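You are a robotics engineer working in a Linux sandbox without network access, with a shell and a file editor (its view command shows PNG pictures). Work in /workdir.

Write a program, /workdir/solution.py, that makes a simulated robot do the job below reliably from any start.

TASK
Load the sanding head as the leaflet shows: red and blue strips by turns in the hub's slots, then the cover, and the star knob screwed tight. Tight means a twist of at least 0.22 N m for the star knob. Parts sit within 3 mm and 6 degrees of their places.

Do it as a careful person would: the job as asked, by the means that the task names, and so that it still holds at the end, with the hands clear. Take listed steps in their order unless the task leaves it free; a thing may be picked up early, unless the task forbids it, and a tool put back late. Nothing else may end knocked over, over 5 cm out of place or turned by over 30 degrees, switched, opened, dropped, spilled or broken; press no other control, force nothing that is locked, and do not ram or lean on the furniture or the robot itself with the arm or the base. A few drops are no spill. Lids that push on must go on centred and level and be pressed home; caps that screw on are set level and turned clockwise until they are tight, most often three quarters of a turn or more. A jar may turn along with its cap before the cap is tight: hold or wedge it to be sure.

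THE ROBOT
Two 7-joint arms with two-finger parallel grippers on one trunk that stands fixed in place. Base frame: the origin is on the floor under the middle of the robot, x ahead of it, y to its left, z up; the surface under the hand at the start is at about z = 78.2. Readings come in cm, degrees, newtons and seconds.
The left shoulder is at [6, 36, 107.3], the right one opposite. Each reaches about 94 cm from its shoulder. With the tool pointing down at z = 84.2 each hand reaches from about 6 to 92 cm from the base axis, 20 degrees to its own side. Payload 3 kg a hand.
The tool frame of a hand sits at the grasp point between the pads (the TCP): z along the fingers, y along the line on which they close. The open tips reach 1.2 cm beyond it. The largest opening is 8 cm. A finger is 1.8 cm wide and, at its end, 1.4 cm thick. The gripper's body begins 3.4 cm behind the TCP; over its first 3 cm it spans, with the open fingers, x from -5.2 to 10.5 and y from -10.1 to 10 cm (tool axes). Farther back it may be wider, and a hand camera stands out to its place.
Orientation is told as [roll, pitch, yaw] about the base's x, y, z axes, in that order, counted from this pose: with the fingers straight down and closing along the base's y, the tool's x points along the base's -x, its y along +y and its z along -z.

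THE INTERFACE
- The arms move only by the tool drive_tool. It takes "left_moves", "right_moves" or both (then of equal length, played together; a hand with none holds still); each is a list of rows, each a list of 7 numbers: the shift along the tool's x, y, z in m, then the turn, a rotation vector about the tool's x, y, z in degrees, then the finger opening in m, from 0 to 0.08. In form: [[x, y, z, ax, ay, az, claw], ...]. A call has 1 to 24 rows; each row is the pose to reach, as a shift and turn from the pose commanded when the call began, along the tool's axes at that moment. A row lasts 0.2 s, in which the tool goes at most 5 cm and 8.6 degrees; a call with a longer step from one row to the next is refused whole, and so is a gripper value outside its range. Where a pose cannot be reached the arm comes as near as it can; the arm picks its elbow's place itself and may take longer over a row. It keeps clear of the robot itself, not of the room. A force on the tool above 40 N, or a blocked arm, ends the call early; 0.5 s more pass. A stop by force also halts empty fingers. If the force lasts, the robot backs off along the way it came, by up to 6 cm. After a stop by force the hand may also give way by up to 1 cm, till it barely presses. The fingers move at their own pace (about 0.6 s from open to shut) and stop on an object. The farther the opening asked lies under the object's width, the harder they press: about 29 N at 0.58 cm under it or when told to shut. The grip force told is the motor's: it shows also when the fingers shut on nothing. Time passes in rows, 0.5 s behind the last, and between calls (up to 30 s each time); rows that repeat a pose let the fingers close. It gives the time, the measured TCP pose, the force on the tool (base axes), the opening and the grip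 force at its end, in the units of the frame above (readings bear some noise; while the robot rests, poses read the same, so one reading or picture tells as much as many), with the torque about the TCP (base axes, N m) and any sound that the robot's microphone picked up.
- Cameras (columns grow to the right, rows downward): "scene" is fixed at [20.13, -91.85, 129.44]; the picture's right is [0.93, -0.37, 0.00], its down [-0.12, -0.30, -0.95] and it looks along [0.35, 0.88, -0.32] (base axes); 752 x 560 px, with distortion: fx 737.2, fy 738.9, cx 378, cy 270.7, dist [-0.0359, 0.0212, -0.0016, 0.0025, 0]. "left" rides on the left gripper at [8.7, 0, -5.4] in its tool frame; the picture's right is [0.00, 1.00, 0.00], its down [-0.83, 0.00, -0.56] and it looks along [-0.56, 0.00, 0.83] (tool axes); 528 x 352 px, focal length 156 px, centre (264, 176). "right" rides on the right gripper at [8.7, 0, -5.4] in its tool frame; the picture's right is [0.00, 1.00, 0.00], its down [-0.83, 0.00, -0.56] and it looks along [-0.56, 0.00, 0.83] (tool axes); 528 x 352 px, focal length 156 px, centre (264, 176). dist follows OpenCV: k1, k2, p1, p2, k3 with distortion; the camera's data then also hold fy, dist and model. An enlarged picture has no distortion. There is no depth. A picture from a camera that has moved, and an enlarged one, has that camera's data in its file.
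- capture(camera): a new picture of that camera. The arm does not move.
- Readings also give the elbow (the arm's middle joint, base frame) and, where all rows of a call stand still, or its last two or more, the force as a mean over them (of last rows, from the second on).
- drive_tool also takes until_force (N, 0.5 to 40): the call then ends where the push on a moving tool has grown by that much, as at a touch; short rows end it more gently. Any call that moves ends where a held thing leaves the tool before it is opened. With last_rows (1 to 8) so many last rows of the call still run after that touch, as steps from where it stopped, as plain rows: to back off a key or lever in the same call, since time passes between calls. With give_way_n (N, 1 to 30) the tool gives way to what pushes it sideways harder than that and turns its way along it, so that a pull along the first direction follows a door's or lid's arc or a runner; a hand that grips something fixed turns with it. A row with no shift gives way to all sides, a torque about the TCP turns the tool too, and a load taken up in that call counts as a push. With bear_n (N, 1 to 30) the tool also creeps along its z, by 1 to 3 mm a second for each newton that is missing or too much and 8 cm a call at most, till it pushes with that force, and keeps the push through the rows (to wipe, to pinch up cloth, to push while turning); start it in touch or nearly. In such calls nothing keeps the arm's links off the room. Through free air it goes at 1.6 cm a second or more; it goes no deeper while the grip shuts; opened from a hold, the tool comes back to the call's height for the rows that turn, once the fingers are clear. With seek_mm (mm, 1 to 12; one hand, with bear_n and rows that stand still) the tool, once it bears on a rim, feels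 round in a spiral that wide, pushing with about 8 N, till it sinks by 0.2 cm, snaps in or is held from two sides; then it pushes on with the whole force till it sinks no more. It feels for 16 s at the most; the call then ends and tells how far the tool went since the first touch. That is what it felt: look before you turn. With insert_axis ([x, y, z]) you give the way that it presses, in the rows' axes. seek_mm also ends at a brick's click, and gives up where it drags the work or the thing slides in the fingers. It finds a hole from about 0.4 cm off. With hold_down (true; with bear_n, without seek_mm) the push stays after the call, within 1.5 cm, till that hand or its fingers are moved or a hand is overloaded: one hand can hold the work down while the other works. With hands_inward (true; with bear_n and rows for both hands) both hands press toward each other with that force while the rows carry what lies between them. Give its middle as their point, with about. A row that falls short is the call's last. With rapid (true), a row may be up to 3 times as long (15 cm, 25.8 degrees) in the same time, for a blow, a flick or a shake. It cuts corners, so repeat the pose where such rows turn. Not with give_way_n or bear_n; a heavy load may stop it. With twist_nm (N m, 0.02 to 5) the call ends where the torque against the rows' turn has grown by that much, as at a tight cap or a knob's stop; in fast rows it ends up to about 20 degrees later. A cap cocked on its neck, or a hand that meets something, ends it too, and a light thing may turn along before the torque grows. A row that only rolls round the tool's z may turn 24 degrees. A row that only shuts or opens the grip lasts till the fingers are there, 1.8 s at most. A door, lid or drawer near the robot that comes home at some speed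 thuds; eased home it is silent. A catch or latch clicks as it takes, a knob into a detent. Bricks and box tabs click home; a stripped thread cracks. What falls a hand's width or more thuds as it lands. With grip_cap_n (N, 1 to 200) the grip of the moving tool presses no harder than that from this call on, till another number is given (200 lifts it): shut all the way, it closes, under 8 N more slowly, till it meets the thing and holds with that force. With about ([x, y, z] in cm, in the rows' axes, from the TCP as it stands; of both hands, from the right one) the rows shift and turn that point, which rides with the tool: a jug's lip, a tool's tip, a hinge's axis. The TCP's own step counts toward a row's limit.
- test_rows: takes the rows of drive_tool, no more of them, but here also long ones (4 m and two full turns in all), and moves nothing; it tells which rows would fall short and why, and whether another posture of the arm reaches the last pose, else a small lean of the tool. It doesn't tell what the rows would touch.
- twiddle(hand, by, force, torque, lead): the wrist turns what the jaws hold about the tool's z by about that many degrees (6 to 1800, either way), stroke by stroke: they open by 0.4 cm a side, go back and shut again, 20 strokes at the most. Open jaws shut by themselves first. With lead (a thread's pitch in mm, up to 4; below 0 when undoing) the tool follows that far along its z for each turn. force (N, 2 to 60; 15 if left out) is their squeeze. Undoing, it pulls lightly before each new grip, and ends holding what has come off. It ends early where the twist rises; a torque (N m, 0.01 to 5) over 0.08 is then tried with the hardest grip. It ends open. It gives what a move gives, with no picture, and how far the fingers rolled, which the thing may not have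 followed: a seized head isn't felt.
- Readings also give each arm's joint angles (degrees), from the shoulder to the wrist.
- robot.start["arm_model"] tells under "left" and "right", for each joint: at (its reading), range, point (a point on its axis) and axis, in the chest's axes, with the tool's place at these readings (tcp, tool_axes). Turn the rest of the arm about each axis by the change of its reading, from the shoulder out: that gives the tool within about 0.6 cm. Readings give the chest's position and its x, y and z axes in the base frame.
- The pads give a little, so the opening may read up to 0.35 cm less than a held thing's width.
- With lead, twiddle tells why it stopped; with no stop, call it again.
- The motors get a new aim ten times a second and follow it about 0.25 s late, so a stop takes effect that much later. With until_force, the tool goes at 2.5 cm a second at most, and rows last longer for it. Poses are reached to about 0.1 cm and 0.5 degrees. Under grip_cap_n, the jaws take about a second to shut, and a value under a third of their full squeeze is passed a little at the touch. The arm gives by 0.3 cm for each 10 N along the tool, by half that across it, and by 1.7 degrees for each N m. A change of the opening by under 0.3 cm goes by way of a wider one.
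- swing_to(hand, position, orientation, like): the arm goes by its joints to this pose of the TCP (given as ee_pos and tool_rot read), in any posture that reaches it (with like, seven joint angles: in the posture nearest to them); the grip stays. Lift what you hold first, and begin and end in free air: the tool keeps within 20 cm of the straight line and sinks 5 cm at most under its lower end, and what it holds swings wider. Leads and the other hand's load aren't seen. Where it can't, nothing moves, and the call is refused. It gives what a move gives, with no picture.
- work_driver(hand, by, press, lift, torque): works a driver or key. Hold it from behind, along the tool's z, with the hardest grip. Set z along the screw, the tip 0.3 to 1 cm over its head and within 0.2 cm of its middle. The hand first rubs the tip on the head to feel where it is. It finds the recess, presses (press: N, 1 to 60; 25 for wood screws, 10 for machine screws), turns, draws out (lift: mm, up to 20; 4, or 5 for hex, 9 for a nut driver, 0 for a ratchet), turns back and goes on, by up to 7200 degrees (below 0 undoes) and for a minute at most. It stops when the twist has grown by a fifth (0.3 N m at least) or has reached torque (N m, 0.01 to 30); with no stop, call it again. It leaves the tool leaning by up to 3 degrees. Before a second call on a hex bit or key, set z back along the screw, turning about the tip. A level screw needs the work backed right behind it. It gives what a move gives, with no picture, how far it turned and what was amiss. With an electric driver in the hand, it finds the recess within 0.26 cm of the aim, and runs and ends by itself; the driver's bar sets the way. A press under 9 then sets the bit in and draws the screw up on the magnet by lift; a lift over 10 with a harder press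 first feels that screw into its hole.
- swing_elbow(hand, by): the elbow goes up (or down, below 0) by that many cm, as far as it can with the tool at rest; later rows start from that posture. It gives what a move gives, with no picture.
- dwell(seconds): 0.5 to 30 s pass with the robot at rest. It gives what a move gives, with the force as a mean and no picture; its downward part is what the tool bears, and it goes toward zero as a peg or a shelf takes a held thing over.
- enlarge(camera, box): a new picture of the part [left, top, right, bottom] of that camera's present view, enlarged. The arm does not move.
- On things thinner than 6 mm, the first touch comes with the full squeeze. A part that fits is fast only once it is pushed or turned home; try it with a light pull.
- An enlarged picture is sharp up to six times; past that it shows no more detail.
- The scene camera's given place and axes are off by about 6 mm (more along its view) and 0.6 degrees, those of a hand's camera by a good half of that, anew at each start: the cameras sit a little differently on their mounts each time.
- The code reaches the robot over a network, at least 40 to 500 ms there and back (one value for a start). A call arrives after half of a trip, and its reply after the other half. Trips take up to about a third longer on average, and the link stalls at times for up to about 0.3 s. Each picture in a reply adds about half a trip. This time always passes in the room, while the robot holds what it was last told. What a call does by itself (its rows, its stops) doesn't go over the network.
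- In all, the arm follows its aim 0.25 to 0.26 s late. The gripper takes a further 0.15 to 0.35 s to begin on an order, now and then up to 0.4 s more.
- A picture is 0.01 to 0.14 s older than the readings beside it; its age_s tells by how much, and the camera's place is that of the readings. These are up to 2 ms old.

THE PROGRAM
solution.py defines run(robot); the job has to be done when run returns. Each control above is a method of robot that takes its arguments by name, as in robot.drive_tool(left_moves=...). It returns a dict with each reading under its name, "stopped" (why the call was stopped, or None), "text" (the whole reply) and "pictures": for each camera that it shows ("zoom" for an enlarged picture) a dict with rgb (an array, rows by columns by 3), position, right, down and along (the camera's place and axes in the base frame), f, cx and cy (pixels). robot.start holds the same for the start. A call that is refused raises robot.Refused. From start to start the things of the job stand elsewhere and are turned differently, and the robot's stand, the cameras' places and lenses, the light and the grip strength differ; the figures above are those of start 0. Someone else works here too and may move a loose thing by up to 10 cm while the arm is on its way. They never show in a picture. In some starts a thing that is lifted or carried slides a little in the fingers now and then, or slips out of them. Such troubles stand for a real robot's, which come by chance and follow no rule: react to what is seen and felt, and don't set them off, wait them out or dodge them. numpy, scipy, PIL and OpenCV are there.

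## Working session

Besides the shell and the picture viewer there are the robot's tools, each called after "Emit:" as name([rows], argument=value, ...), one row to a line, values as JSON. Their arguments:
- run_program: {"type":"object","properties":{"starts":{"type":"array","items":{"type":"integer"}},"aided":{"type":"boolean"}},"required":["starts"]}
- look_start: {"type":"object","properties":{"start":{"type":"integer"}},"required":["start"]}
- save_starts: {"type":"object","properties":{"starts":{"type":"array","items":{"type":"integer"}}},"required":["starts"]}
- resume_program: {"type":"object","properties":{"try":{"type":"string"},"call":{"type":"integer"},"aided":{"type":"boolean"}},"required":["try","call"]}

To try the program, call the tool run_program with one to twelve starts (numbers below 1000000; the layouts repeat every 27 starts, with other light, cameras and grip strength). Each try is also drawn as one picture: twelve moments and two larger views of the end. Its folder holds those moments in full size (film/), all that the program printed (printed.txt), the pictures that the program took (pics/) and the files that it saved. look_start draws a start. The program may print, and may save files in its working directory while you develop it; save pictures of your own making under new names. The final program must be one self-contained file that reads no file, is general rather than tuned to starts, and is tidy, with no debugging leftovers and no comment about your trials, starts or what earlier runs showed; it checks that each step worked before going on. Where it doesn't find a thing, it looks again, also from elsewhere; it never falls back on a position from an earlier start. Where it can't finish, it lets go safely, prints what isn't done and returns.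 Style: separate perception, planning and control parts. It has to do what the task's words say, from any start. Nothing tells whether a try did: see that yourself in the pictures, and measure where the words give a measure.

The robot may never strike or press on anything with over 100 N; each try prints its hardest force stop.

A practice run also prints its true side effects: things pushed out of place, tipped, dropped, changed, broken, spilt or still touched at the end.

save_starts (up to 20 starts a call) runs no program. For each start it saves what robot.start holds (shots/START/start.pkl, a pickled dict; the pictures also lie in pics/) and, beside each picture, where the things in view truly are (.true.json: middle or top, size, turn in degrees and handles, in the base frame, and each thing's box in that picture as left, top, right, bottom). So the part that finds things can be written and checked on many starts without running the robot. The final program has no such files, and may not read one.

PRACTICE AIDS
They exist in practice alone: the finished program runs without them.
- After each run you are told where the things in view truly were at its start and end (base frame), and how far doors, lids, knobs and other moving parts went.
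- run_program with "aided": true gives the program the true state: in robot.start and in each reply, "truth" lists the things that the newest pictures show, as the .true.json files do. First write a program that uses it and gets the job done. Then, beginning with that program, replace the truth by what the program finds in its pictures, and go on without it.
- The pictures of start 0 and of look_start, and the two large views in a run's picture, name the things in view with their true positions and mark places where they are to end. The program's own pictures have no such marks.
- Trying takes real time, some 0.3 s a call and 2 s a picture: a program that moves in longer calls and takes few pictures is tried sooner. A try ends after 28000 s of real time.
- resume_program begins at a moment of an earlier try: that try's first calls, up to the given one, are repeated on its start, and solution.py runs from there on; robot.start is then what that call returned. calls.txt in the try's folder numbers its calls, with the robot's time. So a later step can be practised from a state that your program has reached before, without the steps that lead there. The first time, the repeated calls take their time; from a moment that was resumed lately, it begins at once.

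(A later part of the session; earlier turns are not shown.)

```bash
cd /workdir && ls && wc -l src/*.py && cat src/a_models.py
```

```text
build.sh
cal0.py
cal1.py
cal2.py
col0.py
dev.py
fit0.py
fix14.pkl
fix17.pkl
fix2.pkl
fix2b.pkl
fix3.pkl
hook.py
lay.py
lg.sh
lib0.py
m.png
m2.png
m3.png
mont.py
pics
res.py
resume.py
runs
shots
sol.py
solution.py
src
st0.py
start0
summ.py
t1.py
t2.py
t3.py
t4.py
t5.py
t6.py
t7.py
truth.py
tune.py
x1.py
  304 src/a_models.py
  471 src/b_perception.py
  337 src/c_planning.py
  113 src/d_control.py
  315 src/e_job.py
 1540 total
"""Load the sanding head: five red strips, five blue strips, the cover, the star knob.

The file has five parts: models, perception, planning, control and the job.
Lengths are in cm, angles in degrees, poses are 4 x 4 matrices in the base frame.
"""
import itertools
import math
from collections import namedtuple
from functools import cached_property

import cv2
import numpy as np
from numpy.linalg import inv, norm
from scipy import ndimage
from scipy.optimize import least_squares, linear_sum_assignment
from scipy.spatial import ConvexHull
from scipy.spatial.transform import Rotation

# =============================================================================
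# Models: geometry helpers and the shapes of the parts and of the gripper
# =============================================================================

X, Y, Z = np.eye(3)

BENCH_Z = 78.2
HUB_TOP_Z = BENCH_Z + 8.6
POCKET_Z = BENCH_Z + 3.35    # middle of a strip that stands in its pocket
POCKET_DEPTH = 1.4
POCKET_PITCH = 4.6
SLOTS = 10
SLOT_DEPTH = 5.0
SEAT_RADIUS = 5.32           # from the hub's axis to the middle of a seated strip
STUD_HEIGHT = 2.7
STRIP_HEIGHT = 4.9
COVER_HEIGHT = 1.6
KNOB_HEIGHT = 2.6

NOTHING, RED, BLUE, BLACK, METAL, PLAIN = range(6)   # how a surface looks


def unit(v):
    return v / (norm(v, axis=-1, keepdims=True) + 1e-12)


def dot(a, b):
    return (a * b).sum(-1)


def frame(position=(0, 0, 0), rotation=np.eye(3)):
    pose = np.eye(4)
    pose[:3, :3], pose[:3, 3] = rotation, position
    return pose


def turn(axis, degrees=1.0):
    return frame(rotation=Rotation.from_rotvec(np.multiply(axis, degrees), degrees=True).as_matrix())


def nudge(change):
    """The pose given by a shift and a rotation vector."""
    return frame(change[:3]) @ turn(change[3:])


def rotation_vector(pose):
    return Rotation.from_matrix(pose[:3, :3]).as_rotvec(degrees=True)


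def raised(pose, height):
    return frame(height * Z) @ pose


def lifted_to(pose, height):
    return raised(pose, height - pose[2, 3])


def gap(a, b):
    """The distance and the angle between two poses."""
    return norm(a[:3, 3] - b[:3, 3]), norm(rotation_vector(inv(a) @ b))


def apply(pose, points):
    return np.asarray(points) @ pose[:3, :3].T + pose[:3, 3]


def heading(vector):
    return math.degrees(math.atan2(vector[1], vector[0]))


def wrapped(degrees, period=360.0):
    return (degrees + period / 2) % period - period / 2


def polar(radius, degrees):
    angle = np.radians(degrees)
    return radius * np.stack([np.cos(angle), np.sin(angle)], -1)


def lattice(*axes):
    return np.stack(np.meshgrid(*axes, indexing="ij"), -1).reshape(-1, len(axes)).astype(float)


def both(half):
    return -half, half


def prism(outline, low, high):
    return np.array([[x, y, z] for x, y in outline for z in (low, high)])


def cylinder(radius, low, high, sides=36):
    return prism(polar(radius, np.arange(sides) * 360 / sides), low, high)


Edges = namedtuple("Edges", "points tangents normal_a normal_b")


class Shape:
    """A union of convex pieces, each given as (corners, look).

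    The edges of `traced` pieces are sought in pictures; `bulk` pieces only take up room.
    """

    def __init__(self, traced, bulk=(), spacing=0.15):
        pieces = list(traced) + list(bulk)
        self.hulls = [ConvexHull(corners) for corners, _ in pieces]
        self.looks = np.array([look for _, look in pieces])
        faces = [np.unique(hull.equations.round(5), axis=0) for hull in self.hulls]
        self.planes = np.concatenate(faces)
        self.starts = np.cumsum([0] + [len(f) for f in faces[:-1]])
        self.corners = np.concatenate([corners for corners, _ in pieces])
        self.radius = norm(self.corners, axis=1).max()
        samples = [self._edge_samples(k, spacing) for k in range(len(traced))]
        self.edges = Edges(*np.concatenate(samples).transpose(1, 0, 2)) if samples else None

    def _edge_samples(self, piece, spacing):
        hull, rows = self.hulls[piece], []
        for i, neighbours in enumerate(hull.neighbors):
            for k, j in enumerate(neighbours):
                a, b = hull.points[np.delete(hull.simplices[i], k)]
                normal_a, normal_b = hull.equations[[i, j], :3]
                if i < j and normal_a @ normal_b < 0.9999 and norm(b - a) > 0.05:
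                    count = max(1, round(norm(b - a) / spacing))
                    rows += [[a + (b - a) * (n + 0.5) / count, unit(b - a), normal_a, normal_b]
                             for n in range(count)]
        rows = np.array(rows)
        outside = np.maximum.reduceat(rows[:, 0] @ self.planes[:, :3].T + self.planes[:, 3], self.starts, 1)
        alike = (self.looks == self.looks[piece]) & (np.arange(len(self.looks)) != piece)
        return rows[(outside[:, alike] > 0.001).all(1)]

    def cast(self, origin, rays):
        """For unit rays from one origin: the distance to the first hit, and its look."""
        slope = (rays @ self.planes[:, :3].T).astype(np.float32)
        slope[slope == 0] = 1e-9
        reach = -(self.planes[:, :3] @ origin + self.planes[:, 3]).astype(np.float32) / slope
        enter = np.maximum.reduceat(np.where(slope < 0, reach, 0), self.starts, 1)
        leave = np.minimum.reduceat(np.where(slope > 0, reach, np.inf), self.starts, 1)
        enter[enter >= leave] = np.inf
        distance = enter.min(1)
        return distance, np.where(np.isfinite(distance), self.looks[enter.argmin(1)], NOTHING)

    def skin(self, spacing):
        """Points spread over the surface, the corners among them."""
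        points = []
        for hull in self.hulls:
            for a, b, c in hull.points[hull.simplices]:
                steps = np.linspace(0, 1, 2 + int(3 * max(norm(b - a), norm(c - a)) / spacing))
                shares = lattice(steps, steps)
                points.append(a + shares[shares.sum(1) <= 1.001] @ np.array([b - a, c - a]))
        points = np.concatenate(points)
        kept = np.unique(np.round(points / spacing), axis=0, return_index=True)[1]
        return np.concatenate([self.corners, points[kept]])


class Thing:
    """A shape at a pose, with the look by which it is told from its background."""

    def __init__(self, shape, pose, look=PLAIN):
        self.shape, self.pose, self.look = shape, pose, look

    @property
    def position(self):
        return self.pose[:3, 3]

    @property
    def corners(self):
        return apply(self.pose, self.shape.corners)

    def at(self, pose):
        return Thing(self.shape, pose, self.look)


def first_hit(things, origin, rays):
    """Distance and look of the first surface that each unit ray meets."""
    distance, look = np.full(len(rays), np.inf), np.full(len(rays), NOTHING)
    for thing in things:
        offset = thing.position - origin
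        near = np.flatnonzero(offset @ offset - (rays @ offset) ** 2 < thing.shape.radius ** 2)
        if len(near):
            rotation = thing.pose[:3, :3]
            found, looks = thing.shape.cast(-offset @ rotation, rays[near] @ rotation)
            closer = found < distance[near]
            distance[near[closer]], look[near[closer]] = found[closer], looks[closer]
    return distance, look


def strip_shape(colour):
    """Origin in the middle, x from the T-foot to the outer edge, z along the foot."""
    foot = [lattice((-2.6, -2.2), both(0.45), both(2.2)), lattice((-2.48, -2.32), both(0.33), both(2.45))]
    neck = [lattice((-2.3, -1.6), both(0.15), both(2.2)), lattice((-2.3, -1.6), both(0.06), both(2.45))]
    spine = lattice((-1.6, -0.7), both(0.35), both(2.45))
    flaps = [lattice((-0.7, 2.1), (0.27 * side, 0.335 * side), both(2.42)) for side in (-1, 1)]
    core = lattice((-0.7, 2.59), both(0.27), both(2.435))
    painted = [np.concatenate(foot), np.concatenate(neck), spine] + flaps
    return Shape([(piece, colour) for piece in painted] + [(core, PLAIN)])


def hub_shape():
    """Origin in the middle of the top face, x through a slot."""
    back, shoulder, neck = (2.675, 0.485), (3.145, 0.485), (3.145, 0.215)
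    web = [back, shoulder, polar(3.14, 18), polar(2.6, 18)]
    lip = [neck, shoulder, polar(3.14, 18), *polar(3.6, np.linspace(3.42, 18, 4))]
    spins = [turn(Z, 360 / SLOTS * k) @ np.diag([1, side, 1, 1]) for k in range(SLOTS) for side in (-1, 1)]
    face = [apply(spin, prism(outline, -0.004, 0)) for spin in spins for outline in (web, lip)]
    face.append(np.concatenate([apply(spin, prism([back], -0.004, 0)) for spin in spins]))
    bulk = [cylinder(3.58, -SLOT_DEPTH, -0.01), cylinder(3.9, -7.0, -SLOT_DEPTH, 18),
            cylinder(6.0, -8.6, -7.0, 24), cylinder(0.42, 0, STUD_HEIGHT, 12)]
    return Shape([(piece, METAL) for piece in face], [(piece, PLAIN) for piece in bulk], spacing=0.25)


def cover_shape():
    """Origin in the middle, z toward the boss. Its rims mirror the bench and so look plain."""
    faces = [cylinder(3.7, -0.402, -0.398), cylinder(1.4, 0.798, 0.802), cylinder(3.7, -0.802, -0.798)]
    hole = cylinder(0.45, -0.806, 0.806, 18)
    bulk = [cylinder(3.7, -0.8, -0.4), cylinder(1.4, -0.4, 0.8)]
    return Shape([(face, METAL) for face in faces] + [(hole, PLAIN)], [(piece, PLAIN) for piece in bulk], 0.3)


def knob_shape():
    """Origin in the middle, z toward the star, x through the tip of a lobe."""
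    lobe = np.concatenate([polar(0.48, np.linspace(-56, 56, 6)) + (1.61, 0), polar(1.53, np.array([-30, 30]))])
    bar = prism(np.concatenate([lobe, -lobe]), 0.15, 1.29)
    pieces = [apply(turn(Z, angle), bar) for angle in (0, 60, 120)] + [cylinder(0.97, -1.3, 0.2, 18)]
    return Shape([(piece, BLACK) for piece in pieces])


def board_shape(side):
    """Origin and axes of the strip in the middle pocket; the plate extends along side * x."""
    floor = -STRIP_HEIGHT / 2
    rise = (floor, floor + POCKET_DEPTH)
    walls = [lattice(both(3.3), (0.55 * s, 1.03 * s), rise) for s in (-1, 1)]
    walls += [lattice((2.8 * s, 3.3 * s), both(1.03), rise) for s in (-1, 1)]
    pockets = [wall + k * POCKET_PITCH * Y for k in range(-2, 3) for wall in walls]
    plate = lattice((-6.0 * side, 15.0 * side), both(12.0), (BENCH_Z - POCKET_Z, floor))
    return Shape([], [(piece, PLAIN) for piece in pockets + [plate]])


def finger_shape():
    """In the tool's axes, with the pad's face at y = 0."""
    tip = lattice(both(0.88), (0, 1.42), (-0.6, 1.17))
    link = np.concatenate([lattice(both(0.9), (0.8, 1.42), [-0.6]), lattice(both(1.05), (1.7, 2.5), [-2.35])])
    root = lattice(both(1.05), (1.15, 2.5), (-3.4, -2.35))
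    return Shape([], [(piece, PLAIN) for piece in (tip, link, root)])


def hand_shapes():
    """The gripper's body, and the body with its box, camera and wrist."""
    body = np.concatenate([lattice(both(1.9), both(10.1), [-3.4]), lattice(both(2.9), both(10.3), [-10])])
    box = lattice((-5.2, -2.5), both(1.8), (-8.4, -4.7))
    camera = np.array([[x, y, z] for y in both(1.4)
                       for x, z in ((9.4, -5.1), (10.6, -7.2), (8.6, -8.6), (7.2, -6.4), (2.8, -9.4))])
    wrist = [cylinder(4.6, -11.0, -10.0, 12), cylinder(8.8, -13.0, -11.0, 12)]
    return Shape([], [(body, PLAIN)]), Shape([], [(piece, PLAIN) for piece in [body, box, camera] + wrist])


SHAPES = {RED: strip_shape(RED), BLUE: strip_shape(BLUE), METAL: cover_shape(), BLACK: knob_shape()}
NAMES = {RED: "red strip", BLUE: "blue strip", METAL: "cover", BLACK: "star knob"}
HUB = hub_shape()
BOARDS = {side: board_shape(side) for side in (-1, 1)}
FINGER = finger_shape()
PALM, HAND = hand_shapes()


def part(look, pose):
    return Thing(SHAPES[look], pose, look)


def finger_poses(opening):
    return [turn(Z, angle) @ frame(opening / 2 * Y) for angle in (0, 180)]


def gripper_things(tool, opening):
    return [Thing(PALM, tool)] + [Thing(FINGER, tool @ pose) for pose in finger_poses(opening)]


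def slot_seat(slot):
    """The pose of a seated strip in the hub's frame."""
    return turn(Z, 360 / SLOTS * slot) @ frame((SEAT_RADIUS, 0, STRIP_HEIGHT / 2 - SLOT_DEPTH))


COVER_SEAT = frame(COVER_HEIGHT / 2 * Z)
KNOB_SEAT = frame((COVER_HEIGHT + KNOB_HEIGHT / 2) * Z)
KNOB_ON_STUD = frame((STUD_HEIGHT + KNOB_HEIGHT / 2 - 0.2) * Z)
```

```bash
cd /workdir && cat src/b_perception.py
```

```text
# =============================================================================
# Perception: from pictures to poses; nothing here moves the robot
# =============================================================================

Matches = namedtuple("Matches", "points pixels normals found outline offsets")
Fit = namedtuple("Fit", "outline edges area")

FREE = (1.0, 1.0, 1.0, 15, 15, 15)          # how far a pose may be off: cm along and degrees about x, y, z
UPRIGHT = (1.0, 1.0, 0.03, 0.2, 0.2, 15)
LEVEL = (1.0, 1.0, 1.0, 1, 1, 10)


def camera_pose(picture):
    left, _, right = np.linalg.svd(np.column_stack([picture[k] for k in ("right", "down", "along")]))
    return frame(picture["position"], left @ right)


class View:
    """A picture with its camera's pose and the gripper that stands in it."""

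    def __init__(self, picture, mount_error=np.eye(4), gripper=()):
        self.rgb = picture["rgb"]
        self.pose = camera_pose(picture) @ mount_error
        self.focal = picture["f"]
        self.centre = np.array([picture["cx"], picture["cy"]]) - 0.5
        self.size = np.array(self.rgb.shape[1::-1])
        self.gripper = list(gripper)

    @property
    def eye(self):
        return self.pose[:3, 3]

    @property
    def matrix(self):
        """Takes a direction in the base frame to homogeneous pixels."""
        lens = np.array([[self.focal, 0, self.centre[0]], [0, self.focal, self.centre[1]], [0, 0, 1]])
        return lens @ self.pose[:3, :3].T

    def project(self, points):
        local = (points - self.eye) @ self.pose[:3, :3]
        return self.centre + self.focal * local[..., :2] / np.maximum(local[..., 2:], 1e-3)

    def rays(self, pixels):
        return unit(np.column_stack([(pixels - self.centre) / self.focal, np.ones(len(pixels))]) @ self.pose[:3, :3].T)

    def holds(self, pixels, margin=3):
        return ((pixels > margin) & (pixels < self.size - 1 - margin)).all(-1)

    def pixels_per_cm(self, point):
        return self.focal / max(3.0, (point - self.eye) @ self.pose[:3, 2])

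    @cached_property
    def lab(self):
        return cv2.GaussianBlur(cv2.cvtColor(self.rgb.astype(np.float32) / 255, cv2.COLOR_RGB2Lab), (0, 0), 0.8)

    @cached_property
    def tones(self):
        """Redness, coolness and lightness as log ratios, counted from those of the bench's wood."""
        red, green, blue = cv2.split(np.log(cv2.GaussianBlur(self.rgb.astype(np.float32), (0, 0), 0.6) + 8))
        tones = np.stack([red - green, blue - red, green])
        wood = (tones[0] < 0.4) & (tones[1] < -0.27) & (tones[1] > -0.8)
        usual = np.median(tones[:, wood], 1) if wood.mean() > 0.03 else np.array([0.17, -0.44, 4.8])
        return tones - usual.astype(np.float32)[:, None, None]

    def contrast(self, look):
        """A picture that is higher on surfaces of this look than beside them."""
        redness, coolness, lightness = self.tones
        return {RED: 1.6 * redness + 0.6 * coolness, BLUE: coolness, BLACK: -lightness - redness,
                METAL: lightness + redness + coolness}[look]

    def evidence(self, look):
        """From -1 (not this look) to 1 (this look), for each pixel."""
        _, coolness, lightness = self.tones
        red = self.contrast(RED) - 0.36
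        blue = np.minimum(coolness - 0.78, coolness - 0.62 - 0.7 * lightness)
        grey = coolness - 0.25
        unpainted = -np.maximum(red, blue)
        margin = {RED: red, BLUE: blue,
                  BLACK: np.minimum(np.maximum(np.minimum(grey, 0.3 - lightness), -0.9 - lightness), unpainted),
                  METAL: np.minimum(np.minimum(grey, lightness + 0.2), unpainted)}[look]
        return np.clip(margin / 0.1, -1, 1)


def sample(image, pixels, mode=cv2.INTER_LINEAR):
    """The picture's values at a two-dimensional array of pixels; zero outside it."""
    return cv2.remap(image, np.clip(pixels, -9, 9000).astype(np.float32), None, mode)


# ---- Fitting a model to the edges in pictures -------------------------------

def visible_edges(thing, view, others):
    """Edge points in sight, with their pixels, normals and the side on which the thing's look lies."""
    edges = thing.shape.edges
    sight = edges.points - apply(inv(thing.pose), view.eye)
    front_a, front_b = dot(sight, edges.normal_a) < 0, dot(sight, edges.normal_b) < 0
    sharp = dot(edges.normal_a, edges.normal_b) < 0.8
    shown = np.where(sharp, front_a | front_b, front_a ^ front_b)
    shown &= np.abs(dot(unit(sight), edges.tangents)) < 0.98
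    points = apply(thing.pose, edges.points)
    pixels = view.project(points)
    shown &= view.holds(pixels)
    scene = [thing] + list(others) + view.gripper
    depth, _ = first_hit(scene, view.eye, view.rays(pixels[shown]))
    shown[shown] = depth > norm(sight[shown], axis=1) - 0.05
    points, pixels = points[shown], pixels[shown]
    along = unit(view.project(points + 0.01 * edges.tangents[shown] @ thing.pose[:3, :3].T) - pixels)
    normals = np.column_stack([along[:, 1], -along[:, 0]])
    ahead, behind = (first_hit(scene, view.eye, view.rays(pixels + step * normals))[1] == thing.look
                     for step in (1.2, -1.2))
    return points, pixels, normals, ahead.astype(int) - behind


def match_edges(thing, view, others, reach):
    """Seek each visible edge point's edge in the picture, up to `reach` cm to either side."""
    points, pixels, normals, side = visible_edges(thing, view, others)
    if len(points) == 0:
        return Matches(points, pixels, normals, side > 0, side > 0, side * 1.0)
    span = max(2.0, reach * view.pixels_per_cm(thing.position))
    steps = np.arange(-math.ceil(span) - 1.5, math.ceil(span) + 1.6, 0.5)
    lines = pixels[:, None] + steps[:, None] * normals[:, None]
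    colours = sample(view.lab, lines, cv2.INTER_CUBIC)
    slope = norm(colours[:, 3:-1] - colours[:, 1:-3], axis=2)
    before, peak, after = slope[:, :-2], slope[:, 1:-1], slope[:, 2:]
    contrast = sample(view.contrast(thing.look), lines)
    rise = (contrast[:, 6:] - contrast[:, :-6]) * side[:, None]
    score = np.where(side[:, None] == 0, 1.0, np.clip(rise / 0.4, 0, 1) * (rise > 0.06))
    score = score * np.sqrt(peak) * (peak >= after) * (peak > before) * (peak > 1.0)
    score *= np.exp(-0.5 * (steps[3:-3] / span) ** 2) * view.holds(lines[:, 3:-3])
    best = np.arange(len(points)), score.argmax(1)
    bend = np.minimum(before[best] - 2 * peak[best] + after[best], -1e-6)
    offsets = steps[3:-3][best[1]] + np.clip(0.25 * (before[best] - after[best]) / bend, -0.5, 0.5)
    return Matches(points, pixels + offsets[:, None] * normals, normals, score[best] > 0, side != 0, offsets)


def refine(thing, views, others, slack=FREE, about=None, reaches=(0.5, 0.4, 0.25, 0.15, 0.07, 0.04)):
    """The thing, moved so that its edges lie on those in the views.

    `slack` says how far it may be off along and about the axes of the frame `about`.
    """
    about = frame(thing.position) if about is None else about
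    local, change = inv(about) @ thing.pose, np.zeros(6)
    for reach in reaches:
        rows, misses = [], []
        for view in views:
            match = match_edges(thing, view, others, reach)
            used = match.found & (match.outline | (reach < 0.1))
            points = match.points[used]
            own = apply(inv(about), points)
            moved = np.array([view.project(apply(about @ nudge(0.01 * axis), own)) for axis in np.eye(6)])
            scale = max(0.7, reach * view.pixels_per_cm(thing.position) / 4)
            rows.append(dot(moved - view.project(points), match.normals[used]).T / 0.01 / scale)
            misses.append(match.offsets[used] / scale)
        rows, misses = np.concatenate(rows), np.concatenate(misses)
        prior, step = 4 / np.square(slack), np.zeros(6)
        for softness in (9, 4, 2, 1, 1):
            weights = 1 / (1 + (misses - rows @ step) ** 2 / softness)
            step = np.linalg.solve(rows.T * weights @ rows + np.diag(prior), rows.T @ (weights * misses) - prior * change)
        change += step
        thing = thing.at(about @ nudge(change) @ local)
    return thing


def assess(thing, views, others):
    """The shares of the thing's outline, of all its edges and of its area that the views bear out."""
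    outline, edges, area = [], [], []
    tolerance = 0.04 if len(views) == 1 else 0.06
    for view in views:
        match = match_edges(thing, view, others, 1.5 * tolerance)
        close = match.found & (np.abs(match.offsets) < max(1.0, tolerance * view.pixels_per_cm(thing.position)))
        outline += list(close[match.outline])
        edges += list(close)
        corners = view.project(thing.corners)
        pixels = lattice(*np.linspace(corners.min(0), corners.max(0), 32).T)
        pixels = pixels[view.holds(pixels)]
        hidden_at = first_hit(list(others) + view.gripper, view.eye, view.rays(pixels))[0]
        hits = [first_hit([thing], view.eye, view.rays(pixels + step)) for step in lattice(both(1.5), both(1.5))]
        inside = np.all([(look == thing.look) & (depth < hidden_at) for depth, look in hits], 0)
        if inside.any():
            area += list(sample(view.evidence(thing.look), pixels[inside][None])[0] > -0.9)
    return Fit(*(sum(hits) / max(len(hits), 15) for hits in (outline, edges, area)))


def convincing(fit):
    return fit.outline > 0.55 and sum(fit) > 1.7


def best_fit(guesses, views, others, slack=FREE, about=None):
    """Refine each guess, and give the one that the views bear out best, with its fit."""
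    things = [refine(guess, views, others, slack, about) for guess in guesses]
    return max(((thing, assess(thing, views, others)) for thing in things), key=lambda pair: sum(pair[1]))


# ---- Finding things with no good guess --------------------------------------

def hub_guesses(views, low, high, scale, count):
    """The likeliest poses of the hub within a rectangle, by the pattern of its top face."""
    xs, ys = (np.arange(a - 4.4, b + 4.4, 1 / scale) for a, b in zip(low, high))
    plane = lattice(xs, ys, [HUB_TOP_Z]).reshape(len(xs), len(ys), 3)
    images = [sample(view.contrast(METAL), view.project(plane)) for view in views]
    half = int(4.4 * scale)
    ticks = np.arange(-half, half + 1) / scale
    in_sight = np.array([view.holds(view.project(plane[half:-half, half:-half])) for view in views])
    yaws, scores = np.arange(-108, -72, 4.0), []
    for yaw in yaws:
        _, look = first_hit([Thing(HUB, turn(Z, yaw))], 300 * Z, unit(lattice(ticks, ticks, [-300])))
        pattern = cv2.GaussianBlur((look == METAL).reshape(len(ticks), -1).astype(np.float32), (0, 0), 1.0)
        likeness = [cv2.matchTemplate(image, pattern, cv2.TM_CCOEFF_NORMED) for image in images]
        scores.append((np.maximum(likeness, 0) ** 3 * in_sight).sum(0))
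    best, guesses = np.max(scores, 0), []
    for _ in range(count):
        i, j = np.unravel_index(best.argmax(), best.shape)
        yaw = yaws[np.argmax([score[i, j] for score in scores])]
        guesses.append(Thing(HUB, frame(plane[i + half, j + half]) @ turn(Z, yaw), METAL))
        cv2.circle(best, (int(j), int(i)), half, -1, -1)
    return guesses


def calibrate(sightings):
    """The error of a hand camera's mount and the hub, from (view, hub as it appears there) pairs."""
    data = []
    for view, hub in sightings:
        match = match_edges(hub, view, [], 0.05)
        data.append((view, apply(inv(hub.pose), match.points[match.found]),
                     match.pixels[match.found], match.normals[match.found], heading(hub.pose[:3, 0])))
    first = sightings[0][1]
    yaw = heading(first.pose[:3, 0])

    def hub_pose(x):
        return frame((x[6], x[7], HUB_TOP_Z)) @ turn(Z, x[8])

    def misses(x):
        out = [x[:6] / 0.3]
        for view, points, pixels, normals, seen_yaw in data:
            slots_on = seen_yaw - yaw - wrapped(seen_yaw - yaw, 360 / SLOTS)
            seeming = view.pose @ inv(nudge(x[:6])) @ inv(view.pose) @ hub_pose(x) @ turn(Z, slots_on)
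            out.append(dot(view.project(apply(seeming, points)) - pixels, normals))
        return np.concatenate(out)

    result = least_squares(misses, np.r_[np.zeros(6), first.position[:2], yaw], loss="soft_l1")
    return nudge(result.x[:6]), first.at(hub_pose(result.x)), float(np.median(np.abs(result.fun)))


def unexplained(view, look, others, rays, height):
    """The evidence along rays; NaN where they meet a known thing that has the same look or is above this height."""
    pixels, flat = view.project(view.eye + rays), rays.reshape(-1, 3)
    depth, looks = first_hit(list(others) + view.gripper, view.eye, flat)
    known = (looks == look) | (view.eye[2] + np.minimum(depth, 1e3) * flat[:, 2] > height)
    return np.where(known.reshape(rays.shape[:2]) | ~view.holds(pixels, 1), np.nan, sample(view.evidence(look), pixels))


def likely_places(look, views, others, clutter, low, high, heights):
    """Points, the best first, at which the views agree on a patch of this look that is nothing known."""
    xs, ys = (np.arange(a, b, 0.5) for a, b in zip(low, high))
    support, bulky = Relief().including(others).widened(2.0), clutter.bulky().widened(1.0)
    blur = 4.0 if look == METAL else 2.0
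    layers = []
    for z in heights:
        points = lattice(xs, ys, [z]).reshape(len(xs), len(ys), 3)
        votes = np.full((len(views), len(xs), len(ys)), -1.0, np.float32)
        hinted = sum(sample(view.evidence(look), view.project(points)) > 0 for view in views) >= 2
        hinted &= z < support.height(points) + 4.5
        if hinted.any():
            for vote, view in zip(votes, views):
                vote[hinted] = unexplained(view, look, others, unit(points[hinted][:, None] - view.eye), z + 0.2)[:, 0]
        agreed = np.clip(np.nansum(votes + 1, 0) / (2 * np.isfinite(votes).sum(0) + 1), 0, 1) ** 4
        agreed *= np.where(bulky.height(points) > BENCH_Z + 1, 0.2, 1.0)
        layers.append(cv2.GaussianBlur(agreed, (0, 0), blur) - cv2.GaussianBlur(agreed, (0, 0), 3.5 * blur))
    best = np.max(layers, 0)
    peaks = np.argwhere((best == ndimage.maximum_filter(best, 7)) & (best > 0.05))
    peaks = sorted(peaks, key=lambda cell: -best[tuple(cell)])
    return [np.array([xs[i], ys[j], heights[np.argmax([layer[i, j] for layer in layers])]]) for i, j in peaks]


def pose_guesses(look, views, others, place, attitudes, spread, count, cell=0.25):
    """The poses near a place whose silhouettes agree best with the views, one for each attitude."""
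    shape = SHAPES[look]
    shifts = lattice(*(np.arange(-half, half + 0.01, cell) for half in spread))
    inner, border = math.ceil(1.1 * shape.radius / cell), math.ceil(norm(spread) / cell) + 1
    ticks = np.arange(-inner - border, inner + border + 1) * cell
    windows = []
    for view in views:
        sight = place - view.eye
        across = unit(np.cross(view.pose[:3, 1], sight))
        axes = np.array([across, np.cross(unit(sight), across)])
        rays = unit(sight + lattice(ticks, ticks) @ axes).reshape(len(ticks), len(ticks), 3)
        evidence = np.nan_to_num(unexplained(view, look, others, rays, place[2] + 1)).astype(np.float32)
        cells = tuple(np.round(shifts @ axes.T / cell).astype(int).T + border)
        windows.append((sight, rays[border:-border, border:-border].reshape(-1, 3), evidence, cells))
    ranked = []
    for attitude in attitudes:
        rotation, score = attitude[:3, :3], 0
        for sight, rays, evidence, cells in windows:
            pattern = shape.cast(-sight @ rotation, rays @ rotation)[1] == look
            pattern = pattern.reshape(2 * inner + 1, -1).astype(np.float32)
            score = score + cv2.matchTemplate(evidence, pattern, cv2.TM_CCORR)[cells]
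        ranked.append((score.max(), part(look, frame(place + shifts[score.argmax()]) @ attitude)))
    return [thing for _, thing in sorted(ranked, key=lambda pair: -pair[0])[:count]]


def directions(step, farthest):
    """Rotations that tip z evenly to all sides, by up to `farthest` degrees."""
    for tilt in np.arange(0, farthest + 1, step):
        count = max(1, round(360 * math.sin(math.radians(tilt)) / step))
        for k in range(count):
            yield turn(Z, 360 * k / count) @ turn(X, tilt)


def all_attitudes(look):
    """The ways in which a part may lie, save those that its symmetry makes alike."""
    if look == METAL:
        return list(directions(12, 180))
    if look == BLACK:
        return [tip @ turn(Z, spin) for tip in directions(15, 180) for spin in (0, 15, 30, 45)]
    return [tip @ turn(Z, spin) @ turn(X, 90) for tip in directions(15, 90) for spin in range(0, 360, 15)]


def lookalikes(thing):
    """The thing in the poses that its silhouette hardly tells apart."""
    if thing.look in (RED, BLUE):       # the painted face is nearly square
        middle, angles = frame(-0.25 * X), (0, 90, 180, 270)
    else:                               # the disc hides the boss, the star hides the stem
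        middle, angles = frame((-0.6 if thing.look == METAL else 0.72) * Z), (0, 180)
    return [thing.at(thing.pose @ middle @ turn(Y, angle) @ inv(middle)) for angle in angles]


def recognise(look, views, others, place):
    """The part near a place in whatever attitude, from close views, with its fit."""
    guesses = pose_guesses(look, views, others, place, all_attitudes(look), (2.4, 2.4, 2.1), 40, cell=0.3)
    attitudes = [frame(rotation=guess.pose[:3, :3]) for guess in guesses]
    guesses = pose_guesses(look, views, others, guesses[0].position, attitudes, (0.9, 0.9, 0.9), 5, cell=0.15)
    thing, _ = best_fit(guesses, views, others)
    return best_fit(lookalikes(thing), views, others)


def standing_strips(views, hub):
    """The strips that stand upright round the hub, as wide views show them."""
    middle, strips = hub.position[:2], []
    attitudes = [turn(Z, yaw) for yaw in range(0, 360, 6)]
    for colour in (RED, BLUE):
        for place in likely_places(colour, views, [hub], Relief(), middle - (22, 34), middle + (22, 34), [POCKET_Z + 1]):
            if all(norm(place[:2] - strip.position[:2]) > 3.2 for strip in strips):
                near = sorted(views, key=lambda view: norm(view.eye - place))[:4]
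                guess, = pose_guesses(colour, near, [hub], place - Z, attitudes, (2, 2, 0), 1, cell=0.2)
                strip, fit = best_fit([guess, guess.at(guess.pose @ frame(-0.5 * X) @ turn(Z, 180))],
                                      near, [hub] + strips, UPRIGHT)
                if fit.area > 0.5:
                    strips.append(strip)
    return strips


def boards_under(strips, hub):
    """The parts boards, from the rows in which their strips stand."""
    boards = []
    for strip in strips:
        offsets = apply(inv(strip.pose), [other.position for other in strips])
        row = apply(strip.pose, offsets[(np.abs(offsets[:, 0]) < 3) & (np.abs(offsets[:, 1]) < 2.4 * POCKET_PITCH)])
        if len(row) == 5:
            middle = np.r_[row.mean(0)[:2], POCKET_Z]
            along = np.linalg.svd(row - row.mean(0))[2][0]
            pose = frame(middle) @ turn(Z, heading(along) + 90)
            boards.append(Thing(BOARDS[1 if pose[:3, 0] @ (middle - hub.position) > 0 else -1], pose))
    return boards


# ---- The heights of everything else on the bench ----------------------------

class Relief:
    """Heights over the bench on a grid."""

    CELL = 0.2
    LOW, HIGH = np.array([20.0, -75.0]), np.array([125.0, 75.0])

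    def __init__(self, heights=None):
        cells = np.round((self.HIGH - self.LOW) / self.CELL).astype(int)
        self.heights = np.full(cells, BENCH_Z, np.float32) if heights is None else heights

    def cells(self, points):
        index = ((points[..., :2] - self.LOW) / self.CELL).astype(np.int32)
        return tuple(np.clip(index[..., k], 0, self.heights.shape[k] - 1) for k in (0, 1))

    def height(self, points):
        return self.heights[self.cells(points)]

    def overlap(self, points):
        """How deep the deepest of these points lies under the surface."""
        return float((self.height(points) - points[:, 2]).max())

    def including(self, things):
        heights = self.heights.copy()
        for thing in things:
            rows, columns = (np.arange(index.min(), index.max() + 1) for index in self.cells(thing.corners))
            ground = (lattice(rows, columns, [0]) + 0.5) * self.CELL + np.r_[self.LOW, thing.position[2]]
            sky = thing.position + 1000 * Z
            rays = unit(ground - sky)
            tops = sky[2] + first_hit([thing], sky, rays)[0] * rays[:, 2]
            patch = np.ix_(rows, columns)
            heights[patch] = np.maximum(heights[patch], tops.reshape(len(rows), -1))
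        return Relief(heights)

    def widened(self, margin):
        size = 2 * round(margin / self.CELL) + 1
        return Relief(cv2.dilate(self.heights, cv2.getStructuringElement(cv2.MORPH_ELLIPSE, (size, size))))

    def bulky(self):
        """Only the bumps that are larger than any part."""
        bumps, _ = ndimage.label(self.heights > BENCH_Z + 1)
        large = np.bincount(bumps.ravel())[bumps] * self.CELL ** 2 > 50
        return Relief(np.where(large, self.heights, np.float32(BENCH_Z)))

    def without(self, things):
        """With the bumps that these things made taken out."""
        tops = Relief().including(things).widened(1.8).heights
        return Relief(np.where((tops > BENCH_Z) & (self.heights < tops + 2.5), np.float32(BENCH_Z), self.heights))


def texture(view):
    """The picture's fine pattern at even contrast, blank where the gripper stands."""
    grey = np.log(view.rgb.astype(np.float32) + 12).mean(2)
    fine = cv2.GaussianBlur(grey, (0, 0), 0.7) - cv2.GaussianBlur(grey, (0, 0), 2.5)
    fine /= np.sqrt(cv2.GaussianBlur(fine * fine, (0, 0), 2.5) + 0.006 ** 2)
    columns, rows = (np.arange(2, size, 4) for size in view.size)
    own = first_hit(view.gripper, view.eye, view.rays(lattice(columns, rows)))[1].reshape(len(columns), -1).T
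    own = cv2.dilate(np.ascontiguousarray(own, np.uint8), np.ones((5, 5), np.uint8))
    return fine * (cv2.resize(own, tuple(view.size), interpolation=cv2.INTER_NEAREST) == NOTHING)


def depth_map(view, pattern, neighbours):
    """Depth for each pixel by a plane sweep against (view, pattern) neighbours; NaN where unsure."""
    back = inv(view.matrix)
    best, depth = np.full(pattern.shape, 1.1, np.float32), np.full(pattern.shape, np.nan, np.float32)
    for nearness in np.linspace(1 / 70, 1 / 11, 130):
        score = 0
        for other, other_pattern in neighbours:
            warp = other.matrix @ (back + nearness * np.outer(view.eye - other.eye, Z))
            seen = cv2.warpPerspective(other_pattern, warp, tuple(view.size),
                                       flags=cv2.INTER_LINEAR | cv2.WARP_INVERSE_MAP)
            score = score + np.maximum(cv2.blur(pattern * seen, (7, 7)), 0.1)
        depth[score > best] = 1 / nearness
        best = np.maximum(best, score)
    return depth


def relief_from(views):
    """What stands on the bench, from the depths on which at least three views agree."""
    patterns = [texture(view) for view in views]
    depths = []
    for view, pattern in zip(views, patterns):
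        by_distance = sorted(zip(views, patterns), key=lambda pair: norm(pair[0].eye - view.eye))
        depths.append(depth_map(view, pattern, by_distance[1:5]))
    cloud = []
    for view, depth in zip(views, depths):
        rows, columns = np.nonzero(np.isfinite(depth))
        rays = np.column_stack([columns, rows, np.ones(len(rows))]) @ inv(view.matrix).T
        points, votes = view.eye + depth[rows, columns, None] * rays, 0
        for other, other_depth in zip(views, depths):
            pixels = other.project(points)
            column, row = np.clip(np.round(pixels), 0, other.size - 1).astype(int).T
            expected = (points - other.eye) @ other.pose[:3, 2]
            votes = votes + (other.holds(pixels, 0) & (np.abs(other_depth[row, column] - expected) < 0.02 * expected))
        cloud.append(points[votes >= 3])
    edges = [np.arange(a, b + 0.01, 0.5) for a, b in zip([*Relief.LOW, BENCH_Z + 1.8], [*Relief.HIGH, BENCH_Z + 30])]
    counts = np.histogramdd(np.concatenate(cloud), edges)[0]
    groups, _ = ndimage.label(counts >= 2, np.ones((3, 3, 3)))
    solid = (groups > 0) & (np.bincount(groups.ravel())[groups] >= 40)     # small specks are false matches
    tops = np.where(solid, edges[2][:-1] + 0.25, BENCH_Z).max(2).astype(np.float32)
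    tops = cv2.medianBlur(cv2.morphologyEx(tops, cv2.MORPH_CLOSE, np.ones((3, 3), np.uint8)), 3)
    return Relief(cv2.resize(tops, Relief().heights.shape[::-1], interpolation=cv2.INTER_NEAREST))
```

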